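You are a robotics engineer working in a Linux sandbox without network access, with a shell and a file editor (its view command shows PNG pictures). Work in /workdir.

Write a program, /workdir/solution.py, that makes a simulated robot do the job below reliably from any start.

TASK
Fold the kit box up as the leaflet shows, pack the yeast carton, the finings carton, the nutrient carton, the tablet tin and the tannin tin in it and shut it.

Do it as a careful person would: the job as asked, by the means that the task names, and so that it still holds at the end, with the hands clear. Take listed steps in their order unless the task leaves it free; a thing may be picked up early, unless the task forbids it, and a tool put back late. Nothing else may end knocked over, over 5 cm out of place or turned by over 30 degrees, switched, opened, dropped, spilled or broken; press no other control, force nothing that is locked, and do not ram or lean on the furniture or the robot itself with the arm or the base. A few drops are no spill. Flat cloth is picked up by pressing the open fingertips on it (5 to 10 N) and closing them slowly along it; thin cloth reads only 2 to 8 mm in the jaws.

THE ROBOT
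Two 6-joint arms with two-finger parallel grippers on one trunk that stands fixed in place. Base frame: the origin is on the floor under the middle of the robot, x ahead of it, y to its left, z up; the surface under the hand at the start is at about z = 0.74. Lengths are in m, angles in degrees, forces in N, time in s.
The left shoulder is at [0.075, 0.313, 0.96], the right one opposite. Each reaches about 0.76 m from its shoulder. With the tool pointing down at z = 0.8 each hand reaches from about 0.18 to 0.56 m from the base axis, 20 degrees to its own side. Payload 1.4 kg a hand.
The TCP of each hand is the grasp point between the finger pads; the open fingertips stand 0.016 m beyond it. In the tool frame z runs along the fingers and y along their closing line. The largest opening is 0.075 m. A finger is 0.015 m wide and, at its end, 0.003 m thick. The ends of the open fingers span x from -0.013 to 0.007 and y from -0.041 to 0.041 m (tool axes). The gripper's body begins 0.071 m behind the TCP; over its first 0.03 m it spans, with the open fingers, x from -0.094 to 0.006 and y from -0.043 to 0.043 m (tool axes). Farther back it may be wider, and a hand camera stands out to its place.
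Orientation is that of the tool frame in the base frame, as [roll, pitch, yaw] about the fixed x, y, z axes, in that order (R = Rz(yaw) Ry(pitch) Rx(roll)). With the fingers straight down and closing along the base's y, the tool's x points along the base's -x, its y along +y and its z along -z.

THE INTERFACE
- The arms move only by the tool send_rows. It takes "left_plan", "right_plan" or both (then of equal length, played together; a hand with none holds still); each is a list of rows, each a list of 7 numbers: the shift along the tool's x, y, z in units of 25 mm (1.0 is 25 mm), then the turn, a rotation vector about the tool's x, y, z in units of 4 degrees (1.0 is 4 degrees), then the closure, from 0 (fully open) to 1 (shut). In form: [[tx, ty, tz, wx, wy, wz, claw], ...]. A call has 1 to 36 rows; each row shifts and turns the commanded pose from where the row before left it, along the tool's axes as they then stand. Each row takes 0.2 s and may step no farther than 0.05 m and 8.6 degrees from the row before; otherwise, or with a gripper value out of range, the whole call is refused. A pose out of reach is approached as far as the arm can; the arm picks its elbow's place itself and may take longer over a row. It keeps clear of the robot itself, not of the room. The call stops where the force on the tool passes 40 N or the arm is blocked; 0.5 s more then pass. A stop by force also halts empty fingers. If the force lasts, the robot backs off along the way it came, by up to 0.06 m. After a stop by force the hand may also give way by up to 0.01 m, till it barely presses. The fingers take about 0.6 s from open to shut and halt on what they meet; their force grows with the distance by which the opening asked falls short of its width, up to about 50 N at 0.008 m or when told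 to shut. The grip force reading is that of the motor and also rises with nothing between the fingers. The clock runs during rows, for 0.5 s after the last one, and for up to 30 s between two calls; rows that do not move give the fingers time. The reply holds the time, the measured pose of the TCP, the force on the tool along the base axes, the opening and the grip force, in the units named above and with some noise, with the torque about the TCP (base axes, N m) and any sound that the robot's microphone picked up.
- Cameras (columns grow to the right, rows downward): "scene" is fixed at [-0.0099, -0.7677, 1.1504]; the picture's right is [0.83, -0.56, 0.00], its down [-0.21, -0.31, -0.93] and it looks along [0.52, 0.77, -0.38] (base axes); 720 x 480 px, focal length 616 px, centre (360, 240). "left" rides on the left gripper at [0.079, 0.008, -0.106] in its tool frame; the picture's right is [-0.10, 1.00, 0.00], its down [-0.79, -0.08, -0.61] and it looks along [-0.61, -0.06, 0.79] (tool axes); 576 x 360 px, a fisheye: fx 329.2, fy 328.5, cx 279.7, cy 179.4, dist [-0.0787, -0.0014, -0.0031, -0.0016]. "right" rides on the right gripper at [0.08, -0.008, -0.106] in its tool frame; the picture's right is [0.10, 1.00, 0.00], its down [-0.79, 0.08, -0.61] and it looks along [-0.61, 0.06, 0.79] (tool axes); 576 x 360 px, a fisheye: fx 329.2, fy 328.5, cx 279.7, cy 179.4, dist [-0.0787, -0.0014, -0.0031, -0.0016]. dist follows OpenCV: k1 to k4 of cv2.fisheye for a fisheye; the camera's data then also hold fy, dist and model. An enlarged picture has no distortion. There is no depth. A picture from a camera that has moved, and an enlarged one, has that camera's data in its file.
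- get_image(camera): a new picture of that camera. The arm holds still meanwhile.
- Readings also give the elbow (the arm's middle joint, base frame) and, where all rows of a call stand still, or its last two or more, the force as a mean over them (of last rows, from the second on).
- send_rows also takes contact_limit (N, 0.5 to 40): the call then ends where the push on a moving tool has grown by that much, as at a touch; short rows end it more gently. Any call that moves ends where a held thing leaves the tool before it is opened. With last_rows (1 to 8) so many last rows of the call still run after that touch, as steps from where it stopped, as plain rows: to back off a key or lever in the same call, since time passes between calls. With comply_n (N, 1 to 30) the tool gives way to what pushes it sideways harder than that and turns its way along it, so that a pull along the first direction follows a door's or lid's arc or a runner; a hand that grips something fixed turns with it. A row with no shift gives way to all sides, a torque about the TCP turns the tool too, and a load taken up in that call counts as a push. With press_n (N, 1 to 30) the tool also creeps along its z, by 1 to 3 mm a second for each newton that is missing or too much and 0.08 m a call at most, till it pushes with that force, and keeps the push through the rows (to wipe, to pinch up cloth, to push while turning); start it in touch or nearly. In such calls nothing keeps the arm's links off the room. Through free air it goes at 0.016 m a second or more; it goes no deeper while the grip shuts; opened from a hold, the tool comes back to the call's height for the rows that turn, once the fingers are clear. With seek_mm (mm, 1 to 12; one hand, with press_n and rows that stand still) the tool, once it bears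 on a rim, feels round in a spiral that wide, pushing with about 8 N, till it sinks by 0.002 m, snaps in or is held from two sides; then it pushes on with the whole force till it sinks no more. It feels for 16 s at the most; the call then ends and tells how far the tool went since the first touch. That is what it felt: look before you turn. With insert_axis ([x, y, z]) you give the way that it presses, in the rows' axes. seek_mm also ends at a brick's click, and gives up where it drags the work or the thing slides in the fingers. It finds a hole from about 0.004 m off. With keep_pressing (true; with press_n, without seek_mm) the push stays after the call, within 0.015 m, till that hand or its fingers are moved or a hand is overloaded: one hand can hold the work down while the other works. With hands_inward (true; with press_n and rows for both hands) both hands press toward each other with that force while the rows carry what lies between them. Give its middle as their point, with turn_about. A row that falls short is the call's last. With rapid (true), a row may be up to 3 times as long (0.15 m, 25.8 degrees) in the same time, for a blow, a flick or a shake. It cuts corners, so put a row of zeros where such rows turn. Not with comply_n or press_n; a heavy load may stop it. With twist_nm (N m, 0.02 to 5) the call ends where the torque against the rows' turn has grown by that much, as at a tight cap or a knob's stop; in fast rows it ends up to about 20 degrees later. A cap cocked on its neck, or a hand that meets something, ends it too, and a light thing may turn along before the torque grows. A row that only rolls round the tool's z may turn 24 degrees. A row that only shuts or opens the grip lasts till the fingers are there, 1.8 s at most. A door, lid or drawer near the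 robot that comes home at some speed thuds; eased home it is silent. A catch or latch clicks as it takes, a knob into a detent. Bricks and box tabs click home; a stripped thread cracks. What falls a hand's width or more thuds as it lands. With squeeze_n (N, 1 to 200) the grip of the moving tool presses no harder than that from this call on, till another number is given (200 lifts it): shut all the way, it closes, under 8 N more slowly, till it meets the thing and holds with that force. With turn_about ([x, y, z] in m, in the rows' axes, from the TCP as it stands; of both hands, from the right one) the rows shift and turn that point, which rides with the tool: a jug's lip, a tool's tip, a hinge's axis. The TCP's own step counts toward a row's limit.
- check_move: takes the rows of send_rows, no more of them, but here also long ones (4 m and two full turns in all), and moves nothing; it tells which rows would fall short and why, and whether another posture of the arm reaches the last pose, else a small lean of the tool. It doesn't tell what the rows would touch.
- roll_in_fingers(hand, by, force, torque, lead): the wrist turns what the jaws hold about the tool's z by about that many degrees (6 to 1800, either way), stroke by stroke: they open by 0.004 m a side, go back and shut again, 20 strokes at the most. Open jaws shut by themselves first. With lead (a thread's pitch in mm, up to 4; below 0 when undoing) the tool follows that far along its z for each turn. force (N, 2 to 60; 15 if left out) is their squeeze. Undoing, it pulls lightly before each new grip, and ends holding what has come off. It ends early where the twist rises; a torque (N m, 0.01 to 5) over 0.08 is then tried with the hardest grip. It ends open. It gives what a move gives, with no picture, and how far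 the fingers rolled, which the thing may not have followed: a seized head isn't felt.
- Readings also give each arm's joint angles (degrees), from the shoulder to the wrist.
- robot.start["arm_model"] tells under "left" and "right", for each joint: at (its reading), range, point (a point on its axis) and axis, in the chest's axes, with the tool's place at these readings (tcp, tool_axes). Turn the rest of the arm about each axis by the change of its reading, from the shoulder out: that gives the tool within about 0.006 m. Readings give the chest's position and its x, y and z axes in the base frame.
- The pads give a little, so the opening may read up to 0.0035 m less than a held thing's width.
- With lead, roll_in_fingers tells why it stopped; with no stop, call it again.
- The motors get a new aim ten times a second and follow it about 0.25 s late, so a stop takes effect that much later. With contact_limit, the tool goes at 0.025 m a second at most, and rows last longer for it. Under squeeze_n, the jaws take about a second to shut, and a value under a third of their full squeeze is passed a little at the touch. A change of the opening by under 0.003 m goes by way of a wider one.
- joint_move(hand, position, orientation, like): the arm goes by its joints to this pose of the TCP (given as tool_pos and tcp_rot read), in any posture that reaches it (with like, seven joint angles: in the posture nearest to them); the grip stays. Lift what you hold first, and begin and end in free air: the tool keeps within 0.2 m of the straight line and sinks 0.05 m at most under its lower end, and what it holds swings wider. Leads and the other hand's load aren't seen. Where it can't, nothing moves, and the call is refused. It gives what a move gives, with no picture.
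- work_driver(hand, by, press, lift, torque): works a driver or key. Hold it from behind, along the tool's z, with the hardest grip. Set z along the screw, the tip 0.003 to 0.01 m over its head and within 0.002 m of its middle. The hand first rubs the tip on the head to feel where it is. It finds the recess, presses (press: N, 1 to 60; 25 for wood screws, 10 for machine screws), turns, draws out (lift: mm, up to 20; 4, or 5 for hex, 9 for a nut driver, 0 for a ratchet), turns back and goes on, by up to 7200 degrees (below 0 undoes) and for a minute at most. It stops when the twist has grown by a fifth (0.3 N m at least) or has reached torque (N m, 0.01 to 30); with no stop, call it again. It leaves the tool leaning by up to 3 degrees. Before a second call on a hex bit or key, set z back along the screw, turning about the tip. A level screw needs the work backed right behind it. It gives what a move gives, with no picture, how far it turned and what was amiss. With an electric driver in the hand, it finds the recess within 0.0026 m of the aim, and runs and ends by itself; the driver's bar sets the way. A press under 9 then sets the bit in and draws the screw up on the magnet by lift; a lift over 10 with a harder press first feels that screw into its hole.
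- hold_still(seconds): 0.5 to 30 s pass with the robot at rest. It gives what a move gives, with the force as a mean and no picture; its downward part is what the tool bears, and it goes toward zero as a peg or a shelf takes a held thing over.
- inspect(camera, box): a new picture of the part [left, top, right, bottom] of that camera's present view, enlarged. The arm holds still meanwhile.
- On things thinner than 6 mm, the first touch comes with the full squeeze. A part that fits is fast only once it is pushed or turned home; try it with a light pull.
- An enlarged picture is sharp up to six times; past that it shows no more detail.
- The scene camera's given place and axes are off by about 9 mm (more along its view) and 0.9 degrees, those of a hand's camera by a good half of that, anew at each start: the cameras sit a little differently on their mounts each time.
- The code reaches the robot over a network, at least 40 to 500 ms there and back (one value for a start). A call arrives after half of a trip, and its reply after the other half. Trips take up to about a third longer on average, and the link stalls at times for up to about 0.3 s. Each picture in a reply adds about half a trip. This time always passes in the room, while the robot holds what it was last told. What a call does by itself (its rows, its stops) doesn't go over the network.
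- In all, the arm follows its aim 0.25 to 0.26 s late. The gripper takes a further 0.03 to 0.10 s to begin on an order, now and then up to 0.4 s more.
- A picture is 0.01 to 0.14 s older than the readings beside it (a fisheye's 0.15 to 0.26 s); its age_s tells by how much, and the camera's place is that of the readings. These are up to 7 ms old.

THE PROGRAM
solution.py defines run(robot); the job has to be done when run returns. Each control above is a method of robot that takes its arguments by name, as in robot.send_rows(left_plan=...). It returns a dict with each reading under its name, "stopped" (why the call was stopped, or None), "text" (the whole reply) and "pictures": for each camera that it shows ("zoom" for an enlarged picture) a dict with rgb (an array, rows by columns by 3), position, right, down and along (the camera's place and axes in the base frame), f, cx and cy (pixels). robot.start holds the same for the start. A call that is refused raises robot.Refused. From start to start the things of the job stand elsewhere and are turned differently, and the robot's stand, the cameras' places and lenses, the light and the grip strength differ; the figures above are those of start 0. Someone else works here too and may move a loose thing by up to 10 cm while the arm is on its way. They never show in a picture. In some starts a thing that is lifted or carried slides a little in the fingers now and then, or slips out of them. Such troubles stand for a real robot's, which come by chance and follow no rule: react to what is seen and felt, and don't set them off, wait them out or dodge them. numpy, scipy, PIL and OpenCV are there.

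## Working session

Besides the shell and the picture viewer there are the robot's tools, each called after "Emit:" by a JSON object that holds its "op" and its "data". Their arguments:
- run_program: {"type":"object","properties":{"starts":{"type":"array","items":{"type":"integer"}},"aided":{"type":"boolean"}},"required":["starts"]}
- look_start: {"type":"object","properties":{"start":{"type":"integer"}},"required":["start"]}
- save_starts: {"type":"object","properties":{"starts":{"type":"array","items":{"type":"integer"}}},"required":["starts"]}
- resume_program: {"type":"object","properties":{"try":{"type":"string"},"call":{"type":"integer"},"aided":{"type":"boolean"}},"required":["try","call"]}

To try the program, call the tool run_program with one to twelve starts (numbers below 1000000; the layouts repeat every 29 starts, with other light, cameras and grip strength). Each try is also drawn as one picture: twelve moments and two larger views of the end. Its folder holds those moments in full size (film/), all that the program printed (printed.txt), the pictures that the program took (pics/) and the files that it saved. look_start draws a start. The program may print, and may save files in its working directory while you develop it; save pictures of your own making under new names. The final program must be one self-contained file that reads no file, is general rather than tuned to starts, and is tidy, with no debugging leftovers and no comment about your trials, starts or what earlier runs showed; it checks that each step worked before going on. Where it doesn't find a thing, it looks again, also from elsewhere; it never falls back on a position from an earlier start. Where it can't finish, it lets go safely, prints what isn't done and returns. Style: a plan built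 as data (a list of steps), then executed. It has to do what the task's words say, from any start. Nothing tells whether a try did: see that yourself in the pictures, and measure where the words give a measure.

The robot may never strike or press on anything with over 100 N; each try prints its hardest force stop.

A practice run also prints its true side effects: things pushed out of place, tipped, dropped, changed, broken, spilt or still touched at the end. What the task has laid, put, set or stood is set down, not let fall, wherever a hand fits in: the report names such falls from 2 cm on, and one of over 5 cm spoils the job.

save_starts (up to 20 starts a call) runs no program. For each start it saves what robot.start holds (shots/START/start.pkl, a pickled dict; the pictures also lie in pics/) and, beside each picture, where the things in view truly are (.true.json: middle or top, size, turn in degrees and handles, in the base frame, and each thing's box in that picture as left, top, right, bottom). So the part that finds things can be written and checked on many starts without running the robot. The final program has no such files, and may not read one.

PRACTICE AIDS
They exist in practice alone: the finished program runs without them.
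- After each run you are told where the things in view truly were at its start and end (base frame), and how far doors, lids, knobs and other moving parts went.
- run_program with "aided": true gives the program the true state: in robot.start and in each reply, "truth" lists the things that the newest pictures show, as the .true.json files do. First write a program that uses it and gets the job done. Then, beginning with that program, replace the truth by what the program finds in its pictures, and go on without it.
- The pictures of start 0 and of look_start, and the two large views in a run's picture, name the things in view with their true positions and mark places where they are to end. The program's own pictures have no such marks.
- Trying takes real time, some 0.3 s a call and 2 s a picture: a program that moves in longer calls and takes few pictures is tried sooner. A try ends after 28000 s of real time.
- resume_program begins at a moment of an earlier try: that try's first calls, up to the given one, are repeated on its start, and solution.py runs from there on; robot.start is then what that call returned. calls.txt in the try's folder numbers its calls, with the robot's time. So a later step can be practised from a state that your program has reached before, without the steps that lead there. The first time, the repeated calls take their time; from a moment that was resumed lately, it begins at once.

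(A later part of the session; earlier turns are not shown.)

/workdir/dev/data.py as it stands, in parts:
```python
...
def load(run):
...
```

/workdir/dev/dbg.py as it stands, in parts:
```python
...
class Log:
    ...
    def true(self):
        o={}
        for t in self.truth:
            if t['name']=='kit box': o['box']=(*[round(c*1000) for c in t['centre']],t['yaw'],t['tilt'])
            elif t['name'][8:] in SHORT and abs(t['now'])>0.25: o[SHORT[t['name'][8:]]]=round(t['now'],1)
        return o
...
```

```bash
cd /workdir/dev; cat kin.py arms.py
```

```text
import itertools

import cv2
import numpy as np
from scipy.ndimage import gaussian_filter1d, minimum_filter1d
from scipy.optimize import least_squares
from scipy.spatial import cKDTree
from scipy.spatial.transform import Rotation


# ---------------------------------------------------------------- geometry
UP = np.array([0.0, 0.0, 1.0])


def unit(v):
    v = np.asarray(v, float)
    return v / np.linalg.norm(v)


def skew(v):
    return np.array([[0, -v[2], v[1]], [v[2], 0, -v[0]], [-v[1], v[0], 0]])


def rot(vec):
    """Rotation matrix of a rotation vector (radians)."""
    angle = float(np.sqrt(vec[0] ** 2 + vec[1] ** 2 + vec[2] ** 2))
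    if angle < 1e-12:
        return np.eye(3)
    k = skew(np.asarray(vec) / angle)
    return np.eye(3) + np.sin(angle) * k + (1 - np.cos(angle)) * (k @ k)


def rotvec(matrix):
    return Rotation.from_matrix(matrix).as_rotvec()


def turn(axis, degrees):
    return rot(unit(axis) * np.radians(degrees))


def pose(rotation=np.eye(3), position=(0, 0, 0)):
    out = np.eye(4)
    out[:3, :3] = rotation
    out[:3, 3] = position
    return out


def inv(frame):
    return pose(frame[:3, :3].T, -frame[:3, :3].T @ frame[:3, 3])


def apply(frame, points):
    return np.asarray(points, float) @ frame[:3, :3].T + frame[:3, 3]


def about(point, axis, degrees):
    """Motion that turns about a line."""
    rotation = turn(axis, degrees)
    return pose(rotation, np.asarray(point, float) - rotation @ np.asarray(point, float))


def blend(a, b, share):
    step = rotvec(a[:3, :3].T @ b[:3, :3])
    return pose(a[:3, :3] @ rot(step * share), a[:3, 3] + (b[:3, 3] - a[:3, 3]) * share)


def gap(a, b):
    """Distance (m) and angle (degrees) between two poses."""
    return np.linalg.norm(a[:3, 3] - b[:3, 3]), np.degrees(np.linalg.norm(rotvec(a[:3, :3].T @ b[:3, :3])))


SQUARE = np.radians([0, 0, 90, 0, 90, 0])       # upper arm upright, forearm and hand straight ahead


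class Chain:
    """Kinematics of one arm, in the base frame; joint angles in radians."""

    def __init__(self, model, chest):
        used = [i for i, axis in enumerate(model['axis']) if np.any(axis)]
        self.used = used
        self.zero = np.radians(model['at'])[used]
        self.low, self.high = np.radians(model['range'])[used].T
        self.points = apply(chest, np.array(model['point'])[used])
        self.axes = np.array([unit(model['axis'][i]) for i in used]) @ chest[:3, :3].T
        axes = Rotation.from_matrix(np.array(model['tool_axes']).T).as_matrix()
        self.tool = chest @ pose(axes, model['tcp'])
        self.square = self.frames(SQUARE)

    def frames(self, q):
        """The tool's pose, and each joint's point and axis."""
        rotation, shift = np.eye(3), np.zeros(3)
        points, axes = np.empty((6, 3)), np.empty((6, 3))
        for i in range(6):
            points[i] = rotation @ self.points[i] + shift
            axes[i] = rotation @ self.axes[i]
            rotation = rot(axes[i] * (q[i] - self.zero[i])) @ rotation
            shift = points[i] - rotation @ self.points[i]
        return pose(rotation, shift) @ self.tool, points, axes

    def forward(self, q):
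        return self.frames(q)[0]

    def jacobian(self, q):
        tool, points, axes = self.frames(q)
        return tool, np.vstack([np.cross(axes, tool[:3, 3] - points).T, axes.T])

    def inverse(self, tools):
        """Elbow-up postures for many tool poses: joint angles, reach to spare (m), and the joints' places."""
        tool, points, axes = self.square
        wrist = tools[:, :3, :3] @ apply(inv(tool), [*points[4, :2], points[5, 2]]) + tools[:, :3, 3]
        yaw = np.arctan2(*(wrist - points[0])[:, 1::-1].T)
        radial = np.stack([np.cos(yaw), np.sin(yaw), 0 * yaw], 1)
        turned = np.stack([radial, np.cross(UP, radial), UP + 0 * radial], 1) @ tools[:, :3, :3] @ tool[:3, :3].T
        pitch = np.arctan2(-turned[:, 2, 0], turned[:, 0, 0])
        link = wrist - (points[4, 0] - points[3, 0]) * (np.cos(pitch)[:, None] * radial - np.sin(pitch)[:, None] * UP)
        shoulder = points[0] + (points[1, 0] - points[0, 0]) * radial + (points[1, 2] - points[0, 2]) * UP
        upper, fore = np.linalg.norm(points[2] - points[1]), np.linalg.norm(points[3] - points[2])
        far = np.linalg.norm(link - shoulder, axis=1)
        bend = np.arccos(np.clip((far ** 2 - upper ** 2 - fore ** 2) / (2 * upper * fore), -1, 1))
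        lean = (np.arctan2(((link - shoulder) * radial).sum(1), (link - shoulder)[:, 2])
                - np.arctan2(fore * np.sin(bend), upper + fore * np.cos(bend)))
        bend += np.arctan2(*(points[3] - points[2])[::-2])
        q = np.stack([yaw * axes[0, 2], lean, bend, pitch - lean - bend + np.pi / 2,
                      np.pi / 2 + np.arcsin(np.clip(turned[:, 1, 0], -1, 1)) * axes[4, 2],
                      np.arctan2(-turned[:, 1, 2], turned[:, 1, 1]) * axes[5, 0]], 1)
        elbow = shoulder + upper * (np.sin(lean)[:, None] * radial + np.cos(lean)[:, None] * UP)
        return q, upper + fore - far, np.stack([shoulder, elbow, link, wrist], 1)

    def solve(self, target, seed, margin=0.0, rounds=30):
        """Joint angles nearest to the target, and how far they miss it (m)."""
        low, high = self.low + margin, self.high - margin
        q = np.clip(seed, low, high)
        weight = np.array([1, 1, 1, 0.15, 0.15, 0.15])
        best = (q, np.inf)
        for _ in range(rounds):
            tool, jac = self.jacobian(q)
            miss = weight * np.r_[target[:3, 3] - tool[:3, 3], rotvec(target[:3, :3] @ tool[:3, :3].T)]
            size = np.linalg.norm(miss)
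            if size < best[1]:
                best = (q, size)
            if size < 2e-5:
                break
            jac = jac * weight[:, None]
            for _ in range(2):
                step = np.linalg.solve(jac.T @ jac + (1e-5 + 0.02 * size) * np.eye(6), jac.T @ miss)
                jac = jac * ~((q <= low) & (step < 0) | (q >= high) & (step > 0))
            if np.abs(step).max() < 1e-5:
                break
            q = np.clip(q + step * min(1.0, 0.4 / np.abs(step).max()), low, high)
        return best


# ---------------------------------------------------------------- arms
TIP = 0.016            # the fingertips' ends lie this far beyond the TCP
FULL_OPENING = 0.075
LINK_MASS = (0.0, 1.2, 0.9, 0.45, 0.4, 0.8)


def read_pose(reply, side):
    rotation = Rotation.from_euler('xyz', reply[side + '_tcp_rot'], degrees=True).as_matrix()
    return pose(rotation, reply[side + '_tool_pos'])


def read_camera(picture):
    axes = np.array([picture['right'], picture['down'], picture['along']], float).T
    return pose(Rotation.from_matrix(axes).as_matrix(), picture['position'])


def hand(tip, along, camera_side):
    """Tool pose with the fingertips' middle at tip, fingers pointing along, camera toward camera_side."""
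    z = unit(along)
    x = unit(np.asarray(camera_side, float) - z * np.dot(camera_side, z))
    return pose(np.array([x, np.cross(z, x), z]).T, np.asarray(tip, float) - TIP * z)


class Way:
    """One row's goal: true tool pose, opening, and the force (base axes) to bear with at a point of the tool."""

    def __init__(self, tool, opening, force=(0, 0, 0), at=(0, 0, TIP)):
        self.tool, self.opening, self.force, self.at = tool, opening, np.array(force, float), np.array(at, float)


class Arm:
    """One arm with its errors: motor readings, joint friction and the camera's seat."""

    def __init__(self, side, start):
        self.side = side
        self.chain = Chain(start['arm_model'][side], pose(np.array(start['chest axes']).T, start['chest position']))
        self.read = self.chain.zero.copy()
        self.aim = self.read.copy()
        self.lean = np.zeros(6)          # the way each joint last moved
        self.friction = np.radians([[0.4, 1.25, 0.75, 1.1, 1.0, 0.75], [0.45, 1.3, 1.4, 1.0, 0.85, 0.85]])
        self.softness = 1 / np.array([80.0, 80.0, 80.0, 10.0, 10.0, 10.0])
        self.bearing = np.zeros(6)       # how far the aim lies beyond the goal, to bear on something
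        self.errors = np.zeros(24)       # joint offsets, sag, play, camera shift, camera turn
        self.seat = inv(read_pose(start, side)) @ read_camera(start['pictures'][side])
        self.mask = None
        self.take(start)
        self.goal = self.read.copy()
        self.asked = self.opening

    def take(self, reply):
        if self.side + '_tool_pos' not in reply:
            return
        seed = np.radians(reply[self.side + '_joint angles'])[self.chain.used]
        self.read = self.chain.solve(read_pose(reply, self.side), seed, -0.1)[0]
        self.opening = reply[self.side + '_opening']
        self.force = np.array(reply.get(self.side + '_mean force', reply[self.side + '_ft_force']))

    def gravity(self, q):
        tool, points, axes = self.chain.frames(q)
        centres = [points[1], (points[1] + points[2]) / 2, (points[2] + points[3]) / 2, points[4], points[5],
                   apply(tool, [-0.04, 0, -0.09])]
        levers = np.array(centres)[None] - points[:, None]
        moments = np.cross(levers, [0, 0, -9.81]) * (np.triu(np.ones((6, 6))) * LINK_MASS)[..., None]
        return np.einsum('jk,jk->j', axes, moments.sum(1))

    def state(self):
        return self.read.copy(), self.gravity(self.read) - (0, 6.5, 4.8, 0, 0, 0), self.lean.copy()

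    @staticmethod
    def correction(state, errors):
        _, load, lean = state
        return errors[:6] + errors[6:12] * load + errors[12:18] * lean

    def mount(self, errors=None):
        errors = self.errors if errors is None else errors
        return pose(self.seat[:3, :3] @ rot(errors[21:24]), self.seat[:3, 3] + errors[18:21])

    def joints(self, state=None, errors=None):
        state = self.state() if state is None else state
        return state[0] + self.correction(state, self.errors if errors is None else errors)

    def tool(self, state=None, errors=None):
        return self.chain.forward(self.joints(state, errors))

    def camera(self, state=None, errors=None):
        return self.tool(state, errors) @ self.mount(errors)

    def goal_joints(self):
        return self.joints((self.goal, *self.state()[1:]))

    def solve(self, tool, seed=None, margin=0.03):
        """True joint angles for a true tool pose, and how far they miss it."""
        offset = self.errors[:6]
        chain = self.chain
        low, high = chain.low, chain.high
        chain.low, chain.high = low + offset, high + offset
        out = chain.solve(tool, self.joints() if seed is None else seed, margin)
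        chain.low, chain.high = low, high
        return out

    def drag(self):
        return np.where(self.lean > 0, self.friction[0], self.friction[1]) * self.lean

    def aims(self, ways):
        """Motor aims that take the true tool along the ways, friction and contact force allowed for."""
        q, out = self.goal_joints(), []
        for way in ways:
            q, _ = self.solve(way.tool, q)
            load = self.gravity(q) - (0, 6.5, 4.8, 0, 0, 0)
            step = q - self.correction((q, load, self.lean), self.errors) - self.goal
            self.lean = np.clip(self.lean + step / np.radians(0.12), -1, 1)
            self.goal = q - self.correction((q, load, self.lean), self.errors)
            tool, jac = self.chain.jacobian(q)
            torque = jac.T @ np.r_[way.force, np.cross(tool[:3, :3] @ way.at, way.force)]
            self.bearing = self.softness * torque
            out.append((self.goal + self.drag() + self.bearing, way.opening))
        return out

    def row(self, aim, opening):
        step = inv(self.chain.forward(self.aim)) @ self.chain.forward(aim)
        self.aim, self.asked = aim, opening
        closure = float(np.clip(1 - opening / FULL_OPENING, 0, 1))
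        return [*map(float, step[:3, 3] / 0.025), *map(float, np.degrees(rotvec(step[:3, :3])) / 4), closure]

    def learn_friction(self, moved):
        """After a move in free air: how far each joint that moved stayed behind its aim."""
        for j in np.flatnonzero((np.abs(moved) > np.radians(0.3)) & (moved * self.lean > 0) & (np.abs(self.lean) > 0.99)):
            lag = np.clip((self.aim[j] - self.read[j]) * self.lean[j], 0, np.radians(2.6))
            self.friction[int(self.lean[j] < 0), j] += 0.7 * (lag - self.friction[int(self.lean[j] < 0), j])


def between(a, b, step=0.02, angle=5.0):
    """Ways from a (left out) to b."""
    distance, turned = gap(a.tool, b.tool)
    count = max(1, int(np.ceil(max(distance / step, turned / angle, abs(a.opening - b.opening) / 0.02))))
    shift = pose(position=(0, 0, TIP))
    return [Way(blend(a.tool @ shift, b.tool @ shift, s) @ inv(shift), a.opening + (b.opening - a.opening) * s,
                a.force + (b.force - a.force) * s, a.at + (b.at - a.at) * s)
            for s in np.arange(1, count + 1) / count]


class Mover:
    """Sends rows to the robot and keeps the arms' state."""

    def __init__(self, robot):
        self.robot = robot
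        self.arms = {side: Arm(side, robot.start) for side in ('left', 'right')}

    def send(self, aims, **options):
        """aims: {arm: [(motor aim, opening)]}.  Returns why the robot stopped, or None."""
        count = max(len(v) for v in aims.values())
        aims = {arm: v + v[-1:] * (count - len(v)) for arm, v in aims.items()}
        steps, last = [], {arm: (arm.aim, arm.asked) for arm in aims}
        for k in range(count):
            parts = 1
            for arm in aims:
                distance, turned = gap(arm.chain.forward(last[arm][0]), arm.chain.forward(aims[arm][k][0]))
                parts = max(parts, int(np.ceil(max(distance / 0.044, turned / 7.8))))
            for share in np.arange(1, parts + 1) / parts:
                steps.append({arm: (last[arm][0] + (aims[arm][k][0] - last[arm][0]) * share, aims[arm][k][1])
                              for arm in aims})
            last = {arm: aims[arm][k] for arm in aims}
        for first in range(0, len(steps), 36):
            plans = {arm.side + '_plan': [arm.row(*step[arm]) for step in steps[first:first + 36]] for arm in aims}
            reply = self.robot.send_rows(**plans, **options)
            for arm in self.arms.values():
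                arm.take(reply)
            trouble = reply['stopped'] or ('out of reach' if 'out of reach' in reply['text'] else None)
            if trouble:
                for arm in aims:
                    self.reseat(arm, reply)
                return trouble
        return None

    def reseat(self, arm, reply):
        """After a move was cut short, make the arm's present pose its aim again."""
        side = arm.side
        arm.aim, arm.goal, arm.lean, arm.bearing = arm.read.copy(), arm.read.copy(), np.zeros(6), np.zeros(6)
        if 'commanded pose is now the measured one' in (reply['stopped'] or ''):
            return
        try:
            arm.take(self.robot.joint_move(hand=side, position=reply[side + '_tool_pos'],
                                           orientation=reply[side + '_tcp_rot'], like=reply[side + '_joint angles']))
        except self.robot.Refused as refusal:
            print('refused', refusal)

    def follow(self, arm, ways, rest=1, free=False, **options):
        before, aims = arm.read.copy(), arm.aims(ways)
        stopped = self.send({arm: aims + aims[-1:] * rest}, **options)
        if free and not stopped:
            arm.learn_friction(arm.read - before)
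        return stopped

    def here(self, arm):
        return Way(arm.chain.forward(arm.goal_joints()), arm.asked)

    def line(self, arm, way, step=0.02, angle=5.0, **options):
        return self.follow(arm, between(self.here(arm), way, step, angle), **options)

    def swing(self, arm, q, opening):
        """Free move by the joints to true joint angles q."""
        start = arm.goal_joints()
        distance, turned = gap(arm.chain.forward(start), arm.chain.forward(q))
        count = int(max(np.abs(q - start).max() / np.radians(6), distance / 0.03, turned / 7)) + 1
        shares = np.r_[np.arange(1, count) / count, 1 - 0.35 / count, 1.0]
        return self.follow(arm, [Way(arm.chain.forward(start + (q - start) * s), opening) for s in shares], free=True)

    def trim(self, arm, within=0.001, rounds=2):
        """Nudge the joints that rest off their goal, till the fingertips are where they were sent."""
        for _ in range(rounds):
            miss, before = arm.goal - arm.read, arm.read.copy()
            _, jac = arm.chain.jacobian(arm.read)
            if np.linalg.norm(jac[:3] @ miss) < within and np.abs(miss).max() < np.radians(0.7):
                return
            off = np.abs(miss) * np.maximum(np.linalg.norm(jac[:3], axis=0), 0.08) > within / 2
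            onward = off & (miss * arm.lean > 0) & (np.abs(arm.lean) > 0.99)
            arm.lean = np.where(off, np.sign(miss), arm.lean)
            aim = np.where(onward, arm.aim + miss, np.where(off, arm.goal + 0.9 * arm.drag(), arm.aim))
            self.send({arm: [(aim, arm.asked)] * 2})
            arm.learn_friction((arm.read - before) * off * 3)
```

```bash
cd /workdir/dev; cat room.py survey.py dbg.py data.py exp23.py build.sh ck.sh tr.sh
```

```text
# ---------------------------------------------------------------- room to move
def make_hand():
    """Points on the hand (tool frame), and the way each goes as the jaws open."""
    finger = []
    for z, back, thick in ((0.016, -0.007, 0.003), (0.0, -0.018, 0.008), (-0.015, -0.028, 0.012), (-0.03, -0.04, 0.016),
                           (-0.045, -0.06, 0.02), (-0.052, -0.094, 0.02), (-0.065, -0.094, 0.023)):
        finger += [(x, y, z) for x in np.linspace(back, 0.007, 2 + int(-back / 0.03)) for y in (0.0, thick)]
    finger = np.array(finger)
    body = list(itertools.product(np.linspace(-0.094, 0.006, 5), (-0.043, 0, 0.043), (-0.071, -0.101)))
    body += itertools.product((0.025, 0.05, 0.075, 0.098), (-0.02, 0.02), (-0.09, -0.125))
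    body += [(-0.044 + 0.034 * np.cos(a), 0.034 * np.sin(a), z) for a in np.arange(6) * np.pi / 3 for z in (-0.13, -0.165)]
    return (np.vstack([finger, finger * [1, -1, 1], body]),
            np.outer([0.5] * len(finger) + [-0.5] * len(finger) + [0.0] * len(body), [0, 1, 0]))


HAND, HAND_OPENS = make_hand()
LINKS = np.array([[1 - s, s, 0, 0] for s in (0.5, 0.75)] + [[0, 1 - s, s, 0] for s in np.linspace(0, 1, 6)]
                 + [[0, 0, 0.5, 0.5], [0, 0, 0, 1]])
CELL = 0.005
GRID = np.stack(np.meshgrid(np.arange(0.0, 0.9, CELL), np.arange(-0.8, 0.7, CELL), indexing='ij'), -1)
GIRTH = np.r_[np.zeros(len(HAND)), np.full(len(LINKS), 0.038)]


def hand_points(tool, opening):
    return apply(tool, HAND + HAND_OPENS * opening)


def footprint(box):
    """Points round the parts of the box that lie low, in the base frame."""
    points = []
    for name, frame in panel_frames(box.angles).items():
        outline = np.c_[PANELS[name][3], np.zeros(len(PANELS[name][3]))]
        for a, b in zip(outline, np.roll(outline, 1, 0)):
            points += list(apply(frame, np.linspace(a, b, 1 + int(np.linalg.norm(b - a) / 0.03), endpoint=False)))
    return apply(box.frame(), [point for point in points if point[2] < 0.06])


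class Slab:
    """A block that the arms keep clear of."""

    def __init__(self, frame, low, high):
        self.frame, self.low, self.high = frame, np.array(low, float), np.array(high, float)

    def distance(self, points):
        local = apply(inv(self.frame), points)
        outside = np.maximum(self.low - local, local - self.high)
        return np.linalg.norm(np.maximum(outside, 0), axis=-1) + np.minimum(outside.max(-1), 0)


def panel_slabs(box, skip=(), low=False):
    """The panels that stand up from the table; with low, the flat ones too."""
    slabs = []
    for name, frame in panel_frames(box.angles).items():
        outline = np.array(PANELS[name][3])
        if name not in skip and (low or apply(frame, np.c_[outline, np.zeros(len(outline))])[:, 2].max() > 0.008):
            slabs.append(Slab(box.frame() @ frame, [*outline.min(0), -0.002], [*outline.max(0), CARD + 0.002]))
    return slabs


class Room:
    """What is in the arms' way."""

    def __init__(self):
        self.board = Slab(np.eye(4), [-0.3, -0.455, 0.825], [0.155, 0.455, 0.882])      # the robot's shoulder board
        self.things = {}
        self.free = np.zeros(GRID.shape[:2])      # distance from each point of the table to the nearest thing or edge

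    def margin(self, points):
        cells = np.round((points[..., :2] - GRID[0, 0]) / CELL).astype(int)
        return self.free[np.clip(cells[..., 0], 0, len(GRID) - 1), np.clip(cells[..., 1], 0, GRID.shape[1] - 1)]

    @staticmethod
    def postures(arm, ways, motions=np.eye(4)[None]):
        """For each motion of each way: how far the joints keep from their ends (radians), and points on the arm."""
        tools = (motions[:, None] @ np.array([way.tool for way in ways])).reshape(-1, 4, 4)
        q, spare, joints = arm.chain.inverse(tools)
        q = q - arm.errors[:6]
        free = np.minimum(np.minimum(q - arm.chain.low, arm.chain.high - q).min(1) - 0.03, 8 * (spare - 0.008))
        local = np.tile(HAND + HAND_OPENS * np.array([way.opening for way in ways])[:, None, None], (len(motions), 1, 1))
        return free, np.concatenate([local @ tools[:, :3, :3].transpose(0, 2, 1) + tools[:, None, :3, 3], LINKS @ joints], 1)

    @staticmethod
    def apart(points, others):
        """Ease of two arms beside each other."""
        tree = [cKDTree(others[:, part].reshape(-1, 3)) for part in (GIRTH == 0, GIRTH > 0)]
        least = min((tree[0].query(points)[0] - GIRTH).min(), (tree[1].query(points)[0] - GIRTH - GIRTH.max()).min())
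        return 10 * (least - 0.025)

    def ease(self, arm, ways, motions=np.eye(4)[None]):
        """Above 0 where the arm can follow the ways, so moved, with room to spare; 0.1 is about 6 degrees or 1 cm."""
        free, points = self.postures(arm, ways, motions)
        points = points[free > -0.3]
        hands = points[:, GIRTH == 0]
        foot = np.linalg.norm(hands[..., :2] - arm.chain.points[0, :2], axis=-1) - 0.075
        rooms = [np.where(hands[..., 2] > self.board.high[2], foot, 1.0), self.board.distance(hands) - 0.012]
        rooms += [slab.distance(points) - GIRTH - 0.012 for slab in self.things.values()]
        free[free > -0.3] = np.minimum(free[free > -0.3], 10 * np.hstack(rooms).min(1))
        return free.reshape(len(motions), -1).min(1)


# ---------------------------------------------------------------- calibration
SIGHT = unit([-0.45, 0, 0.89])       # a free line of sight of the hand's camera, over the fingertips
STAND = np.array([[-0.3, -0.455, 0.825], [0.155, 0.455, 0.882]])      # the robot's own shoulder board
ERROR_SPREAD = np.r_[[0.04] * 6, np.radians([1e-3, 0.1, 0.08, 0.3, 0.3, 0.01]), np.radians([0.15] + [0.08] * 5),
                     [0.005] * 3, [0.006] * 3]
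ERROR_PRIOR = np.r_[[0.0] * 6, np.radians([0, 0.05, 0.03, 0.3, 0.2, 0]), np.radians([-0.2] + [-0.08] * 5), [0.0] * 6]


def stand_clearance(arm, points):
    """Distance of the hand from the robot's shoulder board and from its own arm's foot."""
    board = np.linalg.norm(np.maximum(0, np.maximum(STAND[0] - points, points - STAND[1])), axis=1)
    foot = np.linalg.norm(points[:, :2] - arm.chain.points[0, :2], axis=1) - 0.06
    return min(board.min(), np.where(points[:, 2] > STAND[1, 2], foot, 1.0).min())


def beyond_box(box, points):
    """How far points reach past the flat blank's far side, toward the leaflet that leans back there."""
    local = apply(inv(box.frame()), points)
    far = np.sign(np.cos(box.place[2]))
    return (far * local[:, 0] - SIDE_END - 0.35 * local[:, 2]).max()


class Survey:
    """Finds the arms' errors and the blank's place together, from many pictures of the flat blank."""

    def __init__(self, mover, box):
        self.mover, self.box = mover, box
        self.views, self.tips, self.pictures = [], {}, {}
        self.table = box.table

    def poses(self, arm, count):
        """Reachable, safe and widely different joint poses from which the hand's camera sees the blank."""
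        random = np.random.default_rng(0)
        base, found = arm.chain.points[0], []
        for _ in range(900):
            target = apply(self.box.frame(), [random.uniform(-0.06, 0.06), random.uniform(-0.12, 0.22), 0])
            outward = unit(np.r_[target[:2] - base[:2], 0])
            tool = hand(np.zeros(3), np.r_[random.uniform(-0.55, 0.55, 2), -1], turn(UP, random.uniform(-105, 105)) @ -outward)
            sight = tool[:3, :3] @ SIGHT
            tool[:3, 3] = target - sight * random.uniform(0.22, 0.36) - tool[:3, :3] @ arm.seat[:3, 3]
            if sight[2] > -0.62:
                continue
            points = hand_points(tool, FULL_OPENING)
            if points[:, 2].min() < self.table + 0.075 or beyond_box(self.box, points) > 0 \
                    or stand_clearance(arm, points) < 0.05:
                continue
            q, miss = arm.solve(tool, seed_for(arm, tool), 0.12)
            if miss < 1e-3:
                found.append(q)
            if len(found) >= 70:
                break
        chosen = [arm.joints()]
        while found and len(chosen) <= count:
            apart = [min(np.linalg.norm((q - c) * [1.5, 1, 1, 1, 1.5, 0.6]) for c in chosen) for q in found]
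            chosen.append(found.pop(int(np.argmax(apart))))
        order = [chosen.pop(0)]
        while chosen:
            order.append(chosen.pop(int(np.argmin([np.abs(q - order[-1]).max() for q in chosen]))))
        return order[1:]

    def match(self, arm, state, picture, reach):
        _, seen = match_flat(picture, inv(self.box.frame()) @ arm.camera(state), reach)
        if seen is not None and seen[3].sum() > 16:
            self.views.append((arm, state, seen))

    def settle(self, arm):
        """Fit, and leave out the views that do not agree with the rest."""
        while True:
            self.adjust(arm)
            own, scatter = [view for view in self.views if view[0] is arm], self.scatter(arm)
            if len(own) < 3 or max(scatter) < 0.002:
                return len(own)
            self.views = [view for view in self.views if view is not own[int(np.argmax(scatter))]]

    def review(self, arm):
        """Match all of an arm's pictures again, now that its errors are known."""
        self.views = [view for view in self.views if view[0] is not arm]
        for state, picture in self.pictures[arm]:
            self.match(arm, state, picture, 0.012)
        return self.settle(arm)

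    def look(self, arm):
        picture = self.mover.robot.get_image(camera=arm.side)['pictures'][arm.side]
        self.pictures.setdefault(arm, []).append((arm.state(), picture))
        self.match(arm, arm.state(), picture, 0.036 if sum(view[0] is arm for view in self.views) < 4 else 0.016)
        if len(self.tips.get(arm, [])) < 2:
            zoom = self.mover.robot.inspect(camera=arm.side, box=[140, 40, 420, 260])['pictures']['zoom']
            tips = fingertip_rays(zoom, arm.mount(), arm.opening)
            if tips is not None:
                self.tips.setdefault(arm, []).append((tips, arm.opening))
        self.settle(arm)

    def adjust(self, *arms):
        """Least squares over these arms' errors, and over the blank's place if the right arm is among them."""
        free_box = any(arm.side == 'right' for arm in arms)
        views = [view for view in self.views if view[0] in arms]
        spread = np.r_[np.tile(ERROR_SPREAD, len(arms)), [0.05, 0.05, 0.2, 0.002] if free_box else []]
        prior = np.r_[np.tile(ERROR_PRIOR, len(arms)), [*self.box.place, self.table] if free_box else []]
        now = np.r_[np.concatenate([arm.errors for arm in arms]), [*self.box.place, self.box.table] if free_box else []]

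        def misses(x):
            errors = {arm: x[24 * k:24 * k + 24] for k, arm in enumerate(arms)}
            to_box = inv(pose(rot([0, 0, x[-2]]), [x[-4], x[-3], x[-1]]) if free_box else self.box.frame())
            parts = [seen[3] * edge_misses(seen, to_box @ arm.camera(state, errors[arm])) * 1000
                     for arm, state, seen in views]
            parts = [part / (1 + (part / 2.0) ** 2) ** 0.25 * 0.5 for part in parts]
            for arm in arms:
                for tips, opening in self.tips.get(arm, []):
                    corners = apply(inv(arm.mount(errors[arm])), fingertip_corners(opening))
                    parts.append(np.cross(tips, corners).ravel() / 0.0004)
            return np.concatenate(parts + [(x - prior) / spread])

        x = least_squares(misses, now, x_scale=spread, max_nfev=8).x
        for k, arm in enumerate(arms):
            arm.errors = x[24 * k:24 * k + 24]
        if free_box:
            self.box.place, self.box.table = x[-4:-1], x[-1]

    def scatter(self, arm):
        """Root mean square miss (m) of each of the arm's views."""
        return [np.sqrt(np.mean(edge_misses(seen, inv(self.box.frame()) @ arm.camera(state)) ** 2))
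                for owner, state, seen in self.views if owner is arm]


def seed_for(arm, tool):
    return arm.chain.inverse(tool[None])[0][0]


import numpy as np, pickle, time, base64, zlib, sys
np.set_printoptions(precision=1,suppress=True,linewidth=200)
SHORT={'left side':'side-','right side':'side+','left front ear':'front ear-','right front ear':'front ear+','left back ear':'back ear-','right back ear':'back ear+','front wall':'front','wall top':'top','inner wall':'inner','back wall':'back','lid':'lid','lid flap':'flap','left lid wing':'wing-','right lid wing':'wing+'}
class Log:
    def __init__(self, robot):
        self.r=robot; self.start=robot.start; self.Refused=robot.Refused; self.items=[]; self.note={}; self.extra={}; self.mover=None; self.box=None; self.shown={}
        self.items.append(('start',{},self.strip(robot.start),{})); self.truth=robot.start.get('truth',[]); self.n=0; self.last=robot.start
    def strip(self,r):
        o={k:v for k,v in r.items() if k!='pictures'}
        o['pictures']={c:{k:v for k,v in p.items() if k!='rgb'} for c,p in r.get('pictures',{}).items()}
        return o
    def __getattr__(self,n):
        f=getattr(self.r,n)
        def g(**kw):
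            r=f(**kw); self.n+=1
            note=dict(self.note)
            if self.mover: note['arms']={s:dict(aim=a.aim.copy(),goal=a.goal.copy(),lean=a.lean.copy(),errors=a.errors.copy(),state=a.state(),camera=a.camera(),tool=a.tool(),opening=a.opening) for s,a in self.mover.arms.items()}
            if self.box: note['box']=(self.box.place.copy(),self.box.table,dict(self.box.angles))
            self.items.append((n,kw,self.strip(r),note))
            if 'truth' in r: self.truth=list({t['name']:t for t in self.truth+r['truth']}.values())
            if n=='send_rows': self.last=r
            self.trace(n,kw,r)
            if r.get('stopped') and 'left the tool' not in r['stopped']: print('  STOP',self.n,r['stopped'].split(';')[0].replace('(the readings are from after the stop)','').replace('stopped in ',''))
            return r
        return g
    def trace(self,n,kw,r):
        f=sys._getframe(2); names=[]
        while f and len(names)<2:
            if f.f_code.co_name not in ('send','follow','line','g','<lambda>','<listcomp>','swing'): names.append(f.f_code.co_name)
            f=f.f_back
        t=f"{self.n} {names[0][:9]}"
        if n not in ('send_rows',): t+=' '+n
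        if self.mover and self.box and self.truth and 'gauge' in self.extra:
            b=self.truebox(); T=self.extra['gauge']@pose(rot([0,0,b[2]]),[b[0],b[1],self.box.table])
            for s,a in self.mover.arms.items():
                if s+'_plan' in kw:
                    a.take(r); tl=inv(T)@a.tool(); p=apply(tl,[0,0,TIP])*1000; g=apply(inv(T)@self.mover.here(a).tool,[0,0,TIP])*1000; F=a.force@T[:3,:3]
                    t+=f" {s[0].upper()}({p[0]:.0f},{p[1]:.0f},{p[2]:.0f}) m({p[0]-g[0]:.0f},{p[1]-g[1]:.0f},{p[2]-g[2]:.0f}) z({np.degrees(np.arcsin(tl[0,2])):.0f},{np.degrees(np.arcsin(tl[1,2])):.0f}) F({F[0]:.0f},{F[1]:.0f},{F[2]:.0f}) o{a.opening*1000:.1f} g{r[s+'_finger_force']:.0f}"
        if self.truth:
            now=self.true(); old=self.shown
            for k in list(now)+[k for k in old if k not in now]:
                v=now.get(k,0); o=old.get(k,0)
                if (k=='box' and (o==0 or np.abs(np.array(v)-o).max()>1.1)) or (k!='box' and abs(v-o)>1.4):
                    t+=' '+k.replace('front ear','fe').replace('back ear','be')+'='+(f'{v:.0f}' if k!='box' else ','.join(f'{c:.0f}' for c in v)); old[k]=v
            self.shown=old
        for l in r.get('text','').split('\n'):
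            if any(w in l for w in ('sound','hear','click','thud')): t+=' ['+l[:60]+']'
        if r.get('stopped'): t+=' STOP '+r['stopped'][11:50]
        open('trace.txt','a').write(t+'\n')
    def say(self,*a):
        t=' '.join(f'{x:.2f}' if isinstance(x,float) else np.array2string(x,precision=2) if isinstance(x,np.ndarray) else str(x) for x in a).replace("'",''); open('trace.txt','a').write('# '+t+'\n')
    def true(self):
        o={}
        for t in self.truth:
            if t['name']=='kit box': o['box']=(*[round(c*1000) for c in t['centre']],t['yaw'],t['tilt'])
            elif t['name'][8:] in SHORT and abs(t['now'])>0.25: o[SHORT[t['name'][8:]]]=round(t['now'],1)
        return o
    def save(self):
        pickle.dump(self.items,open('log.pkl','wb'))
    def checkpoint(self,name,quiet=False,**extra):
        self.extra.update(extra)
        d=dict(arms={s:{k:v for k,v in a.__dict__.items() if k!='chain'} for s,a in self.mover.arms.items()},box=dict(self.box.__dict__),n=self.n,truth=self.truth,extra={**getattr(self,'extra',{}),**extra},start={k:v for k,v in self.items[0][2].items()})
        pickle.dump(d,open(f'ck_{name}.pkl','wb'))
        if not quiet: print('CHECKPOINT',name,'call',self.n)
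    def restore(self):
        d=pickle.loads(zlib.decompress(base64.b64decode(STATE))); self.items[0]=('start',{},d['start'],{})
        self.start=d['start']; mv=Mover(self); self.mover=mv; self.n=d['n']
        for s,a in mv.arms.items(): a.__dict__.update(d['arms'][s])
        self.box=Box(0,0,0,0); self.box.__dict__.update(d['box']); self.extra=d['extra']; box=self.box
        self.truth=list({t['name']:t for t in d['start'].get('truth',[])+d.get('truth',[])+self.truth}.values())
        return mv,self.box
    def zoom(self,centre,half=0.09):
        p=self.items[0][2]['pictures']['scene']; c=apply(inv(read_camera(p)),centre); u,v=project(p,c); h=p['f']*half/c[2]
        return self.inspect(camera='scene',box=[int(max(0,u-1.5*h)),int(max(0,v-h)),int(min(720,u+1.5*h)),int(min(480,v+h))])
    def usetruth(self):
        for t in self.truth:
            if t['name'][8:] in SHORT: self.box.angles[SHORT[t['name'][8:]]]=t['now']
    def rep(self,tag,side='right'):
        a=self.mover.arms[side]; t=apply(inv(self.box.frame())@a.tool(),[0,0,TIP]); g=apply(inv(self.box.frame())@self.mover.here(a).tool,[0,0,TIP])
        print(self.n,tag,'tip',t*1000,'miss',(t-g)*1000,'F',a.force@self.box.frame()[:3,:3],'o',round(a.opening*1000,1),self.last.get(side+'_finger_force'),str(self.true()).replace("'",''),[l for l in self.last.get('text','').split('\n') if 'sound' in l or 'hear' in l or 'click' in l] or '')
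    def ang(self,name):
        return [t['now'] for t in self.truth if SHORT.get(t['name'][8:])==name][0] if any(SHORT.get(t['name'][8:])==name for t in self.truth) else 0.0
    def truebox(self):
        t=[t for t in self.truth if t['name']=='kit box'][0]; return np.array([*t['centre'][:2],np.radians(t['yaw'])])
    def sync(self):
        """box pose and angles from the truth, in the calibrated frame"""
        t=self.truebox(); T=pose(rot([0,0,t[2]]),[t[0],t[1],self.box.table])
        if 'gauge' not in self.extra: self.extra['gauge']=self.box.frame()@inv(T)
        T=self.extra['gauge']@T; self.box.place=np.array([T[0,3],T[1,3],np.arctan2(T[1,0],T[0,0])]); self.usetruth()
        return self.box.frame()

class Aided(Job):
    def locate(self, arm=None):
        if arm is not None: self.robot.get_image(camera=arm.side)
        self.robot.sync()
        if arm is not None: self.robot.checkpoint(str(self.robot.n),quiet=True)
    def true_room(self, edge=None):
        from scipy.ndimage import distance_transform_edt
        T={t['name']:t for t in self.robot.truth}; G=self.robot.extra['gauge']; P=np.dstack([GRID,np.full(GRID.shape[:2],.74)])
        free=GRID[...,0]>edge
        goods=[t for n,t in T.items() if 'carton' in n or ' tin' in n]; yaw=np.radians(goods[0]['yaw']); R=rot([0,0,yaw]); C=np.array([t['centre'] for t in goods])@R; c=(C.min(0)+C.max(0))/2@R.T
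        self.room.things['tray']=Slab(G@pose(R,[c[0],c[1],.74]),[-.1,-.115,0],[.1,.115,.028])
        if 'kit box leaflet' in T:
            l=T['kit box leaflet']; F=G@pose(rot([0,0,np.radians(l['yaw']+90)]),[*l['centre'][:2],.74])
            self.room.things['foot']=Slab(F,[-.1,-.23,0],[.1,.23,.01]); self.room.things['leaflet']=Slab(F@pose(turn([0,1,0],35),[-.095,0,0]),[0,-.23,0],[.01,.23,.32])
        for s in self.room.things.values(): free&=s.distance(P)>0.001
        self.room.free=distance_transform_edt(free)*CELL
"""hand pictures with believed camera and true box state"""
import pickle,glob,json,os,numpy as np,cv2
from lib import *
SHORT={'left side':'side-','right side':'side+','left front ear':'front ear-','right front ear':'front ear+','left back ear':'back ear-','right back ear':'back ear+','front wall':'front','wall top':'top','inner wall':'inner','back wall':'back','lid':'lid','lid flap':'flap','left lid wing':'wing-','right lid wing':'wing+'}
def load(run):
    d=glob.glob(f'/workdir/runs/{run}*')[0]; items=pickle.load(open(d+'/log.pkl','rb'))
    files=sorted(glob.glob(d+'/pics/*.png')); files=[f for f in files if not os.path.basename(f).startswith('000')]
    want=[(k,c) for k,it in enumerate(items) if it[0] in ('get_image','inspect') for c in it[2]['pictures']]
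    files=files[-len(want):]; out=[]; truth={}
    ck=pickle.load(open(sorted(glob.glob(d+'/ck_*.pkl'))[0],'rb')); G=ck['extra']['gauge']; table=ck['box']['table']
    for t in ck['start'].get('truth',[]): truth[t['name']]=t
    at=dict(zip(want,files))
    for k,it in enumerate(items):
        for t in it[2].get('truth',[]): truth[t['name']]=t
        for c in it[2]['pictures'] if it[0]=='get_image' else ():
            if c=='scene': continue
            f=at[(k,c)]; assert c in f,(f,c)
            p=dict(it[2]['pictures'][c]); p['rgb']=cv2.imread(f)[...,::-1].copy()
            b=truth['kit box']; box=Box(0,0,0,table); box.set_frame(G@pose(rot([0,0,np.radians(b['yaw'])]),[*b['centre'][:2],table]))
            for n,t in truth.items():
                if n[8:] in SHORT: box.angles[SHORT[n[8:]]]=t['now']
            a=it[3]['arms'][c]
            out.append(dict(file=f,picture=p,box=box,camera=a['camera'],tool=a['tool'],opening=a['opening'],side=c,tilt=b['tilt'],arms=it[3]['arms'],before=it[3]['box']))
    return out
def draw(picture,camera,box,col=(0,255,0),img=None):
    img=picture['rgb'].copy() if img is None else img
    for name,f in panel_frames(box.angles).items():
        o=np.c_[PANELS[name][3],np.full(len(PANELS[name][3]),CARD/2)]
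        for a,b in zip(o,np.roll(o,1,0)):
            P=project(picture,apply(inv(camera)@box.frame()@f,np.linspace(a,b,12)))
            for p in P:
                if np.abs(p).max()<3000: cv2.circle(img,(int(p[0]),int(p[1])),1,col,-1)
    return img
def sheet(imgs,cols,name='/workdir/pics/m.png',w=None):
    if w: imgs=[cv2.resize(i,(w,int(i.shape[0]*w/i.shape[1])),interpolation=cv2.INTER_AREA) for i in imgs]
    while len(imgs)%cols: imgs.append(imgs[0]*0)
    cv2.imwrite(name,np.vstack([np.hstack(imgs[k:k+cols]) for k in range(0,len(imgs),cols)])[...,::-1])
def run(robot):
    robot=Log(robot); mv,box=robot.restore(); job=Aided(robot,mv,box); job.true_room(.19); robot.sync(); mock=robot.r.__class__.__name__=='Mock'
    def do(f,*a,fake=None):
        ok=f(*a); print(f.__name__,a,ok,robot.n); robot.say(robot.true())
        if mock and a: 
            for t in robot.truth:
                if SHORT.get(t['name'][8:])==a[0]: t['now']=fake or 80; box.angles[a[0]]=t['now']
        return ok is not False or mock
    stages=[('tipped',[(job.fold_flap,('side+',60),60),(job.tip_blank,('side-',),14)]),
            ('sides',[(job.fold_flap,('side-',),None),(job.fold_flap,('side+',),None)]),
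            ('ears',[(job.turn_ear,(n,),None) for n in ('front ear+','front ear-','back ear-','back ear+')]),
            ('top',[(job.fold_flap,('top',9),12)]),('curl',[(job.curl_front,(),None)]),('front',[(job.roll_front,(),None)])]
    names=[s[0] for s in stages]; done=robot.extra.get('stage')
    for name,steps in stages[names.index(FROM):names.index(UNTIL)+1]:
        if not all(do(f,*a,fake=k) for f,a,k in steps): break
        robot.checkpoint(name,stage=name)
    robot.save()
FROM,UNTIL='sides','front'
#!/bin/bash
# usage: build.sh [extra files]  -> ../solution.py and lib.py
cd /workdir/dev
cat kin.py model.py vision.py arms.py room.py $(ls track.py goods.py survey.py steps.py 2>/dev/null) > lib.py
[ $# -gt 0 ] && cat lib.py "$@" > ../solution.py && python3 -m py_compile ../solution.py
exit 0
#!/bin/bash
# ck.sh runs/xxx name : embed that checkpoint as state.py
python3 -c "
import zlib,base64,pickle
b=open('/workdir/$1/ck_$2.pkl','rb').read(); print('resume at call',pickle.loads(b)['n'])
open('/workdir/dev/state.py','w').write('STATE=%r\n'%base64.b64encode(zlib.compress(b)))"
#!/bin/bash
# tr.sh run from to : compact trace
d=$(ls -d /workdir/runs/$1* | head -1)
awk -v a=${2:-0} -v b=${3:-99999} '{ if ($1!="#") n=$1+0; if (n>=a && n<=b && ($0 ~ /STOP|=|\[/ || ($2!="travel" && $2!="trim" && $2!="locate"))) print }' $d/trace.txt | sed 's/ stroke//; s/-0\([,)]\)/0\1/g; s/,74[0-9],/,/' | cut -c1-${4:-150}
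```

```bash
cd /workdir/dev; sed -n 262,292p steps.py; cat mock.py; python3 - <<'E'
import json
d=json.load(open('/workdir/shots/12/pics/000_scene.true.json')) if __import__('os').path.exists('/workdir/shots/12/pics/000_scene.true.json') else None
import glob
print(glob.glob('/workdir/shots/12/**',recursive=True))
if d:
    for t in (d if isinstance(d,list) else d.get('things',d))[:6]: print(t)
E
```

```text
    def take_wall(self, grip):
        arm, (above, way) = grip.arm, grip.ways[:2]
        self.travel(arm, above)
        self.mover.line(arm, way, 0.012, free=True)
        self.mover.trim(arm, 0.002)
        self.squeeze(arm, Way(way.tool, 0.0), 20)

    def leave_wall(self, arm, way):
        self.mover.follow(arm, [way], rest=4)
        self.mover.line(arm, Way(way.tool @ pose(position=(0, 0, -0.05)), way.opening), free=True)

    def slide(self, grip, motion):
        arm, mover, way = grip.arm, self.mover, grip.ways[1]
        self.make_way(Option(arm, [way, Way(motion @ way.tool, 0.03)], self.box))
        self.take_wall(grip)
        start, end = Way(lifted(way, 0.003).tool, 0.0), Way(motion @ lifted(way, 0.003).tool, 0.0)
        mover.follow(arm, [start] + between(start, end, 0.01, 3), rest=2)
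        mover.trim(arm, 0.003, 1)
        self.leave_wall(arm, Way(motion @ way.tool, 0.03))
        self.box.set_frame(motion @ self.box.frame())
        self.locate(arm)

    # ---- folding a flap with one hand
    def flap_options(self, name):
        options = []
        for arm, along, side, lean in itertools.product(self.arms, FLAPS[name][1], (1, -1), (49, 42, 35)):
            c = Crease(self.box, name, along, side)
            ways = [c.way(0, 0.06, lift=0.045), c.way(-6, 0.06), c.way(lean + 2, 0.045), c.way(lean, 0.003)]
            options.append(Option(arm, ways, self.box, (name,), (49 - lean) / 140 + abs(along - FLAPS[name][1][0]) / 3, crease=c, lean=lean))
        return options

"""dry run of ../solution.py against a kinematic mock: mock.py runs/xxx call"""
import sys,pickle,os,runpy,copy,numpy as np
from scipy.spatial.transform import Rotation as R
items=pickle.load(open(f'/workdir/{sys.argv[1]}/log.pkl','rb'))
idx=int(sys.argv[2]) if len(sys.argv)>2 else len(items)-1
st={}
first=int(open(f'/workdir/{sys.argv[1]}/trace.txt').read().replace('#','\n#').split('\n')[0].split()[0] if 0 else [l for l in open(f'/workdir/{sys.argv[1]}/trace.txt') if l[0]!='#'][0].split()[0]) if os.path.exists(f'/workdir/{sys.argv[1]}/trace.txt') else 1
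idx-=first-1
for it in items[:idx+1]: st.update({k:v for k,v in it[2].items() if k!='pictures'})
pics=copy.deepcopy(items[0][2]['pictures'])
for c,p in pics.items(): p['rgb']=np.full((480,720,3) if c=='scene' else (360,576,3),100,np.uint8)
class Mock:
    class Refused(Exception): pass
    start={**st,'pictures':pics}; n=0
    def send_rows(s,left_plan=None,right_plan=None,**kw):
        for side,plan in (('left',left_plan),('right',right_plan)):
            if not plan: continue
            assert len(plan)<=36
            p=np.array(st[side+'_tool_pos'],float); r=R.from_euler('xyz',st[side+'_tcp_rot'],degrees=True)
            for row in plan:
                assert np.linalg.norm(row[:3])<=2 and np.linalg.norm(row[3:6])*4<=8.6,row
                p=p+r.apply(np.array(row[:3])*.025); r=r*R.from_rotvec(np.array(row[3:6])*4,degrees=True)
            st[side+'_tool_pos']=list(p); st[side+'_tcp_rot']=list(r.as_euler('xyz',degrees=True)); st[side+'_opening']=.075*(1-plan[-1][6])
        s.n+=1
        return {**st,'stopped':None,'text':'','pictures':{}}
    def get_image(s,camera): return {**st,'stopped':None,'text':'','pictures':{camera:pics[camera]}}
    def inspect(s,camera,box): return {**st,'stopped':None,'text':'','pictures':{'zoom':pics[camera]}}
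    def hold_still(s,**k): return {**st,'stopped':None,'text':'','pictures':{}}
    joint_move=hold_still
os.makedirs('/tmp/mock',exist_ok=True); os.chdir('/tmp/mock'); os.system('rm -f trace.txt')
m=Mock(); runpy.run_path('/workdir/solution.py')['run'](m); print('mock calls',m.n)
['/workdir/shots/12/', '/workdir/shots/12/start.pkl', '/workdir/shots/12/pics', '/workdir/shots/12/pics/000_scene.png', '/workdir/shots/12/pics/000_left.json', '/workdir/shots/12/pics/000_left.png', '/workdir/shots/12/pics/000_scene.json', '/workdir/shots/12/pics/000_scene.true.json', '/workdir/shots/12/pics/000_right.true.json', '/workdir/shots/12/pics/000_right.png', '/workdir/shots/12/pics/000_left.true.json', '/workdir/shots/12/pics/000_right.json']
{'name': 'kit box', 'centre': [0.392, -0.08, 0.741], 'size': [0.203, 0.163, 0.003], 'yaw': 173.0, 'tilt': 0, 'foot_top_z': [0.74, 0.743], 'box': [281, 258, 425, 329]}
{'name': 'yeast carton', 'centre': [0.502, 0.306, 0.754], 'size': [0.055, 0.036, 0.02], 'yaw': -12.0, 'tilt': 0, 'foot_top_z': [0.744, 0.764], 'box': [321, 183, 347, 198]}
{'name': 'kit box inside', 'top': [0.392, -0.082, 0.743], 'size': [0.176, 0.126], 'yaw': 173.0}
{'name': 'finings carton', 'centre': [0.528, 0.227, 0.755], 'size': [0.07, 0.03, 0.022], 'yaw': -12.0, 'tilt': 0, 'foot_top_z': [0.744, 0.766], 'box': [340, 193, 374, 208]}
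{'name': 'nutrient carton', 'centre': [0.472, 0.165, 0.755], 'size': [0.05, 0.04, 0.022], 'yaw': -12.0, 'tilt': 0, 'foot_top_z': [0.744, 0.766], 'box': [330, 207, 357, 226]}
{'name': 'tablet tin', 'centre': [0.594, 0.287, 0.755], 'size': [0.04, 0.04, 0.022], 'yaw': -12.0, 'tilt': 0, 'foot_top_z': [0.744, 0.766], 'box': [365, 179, 383, 195]}
```

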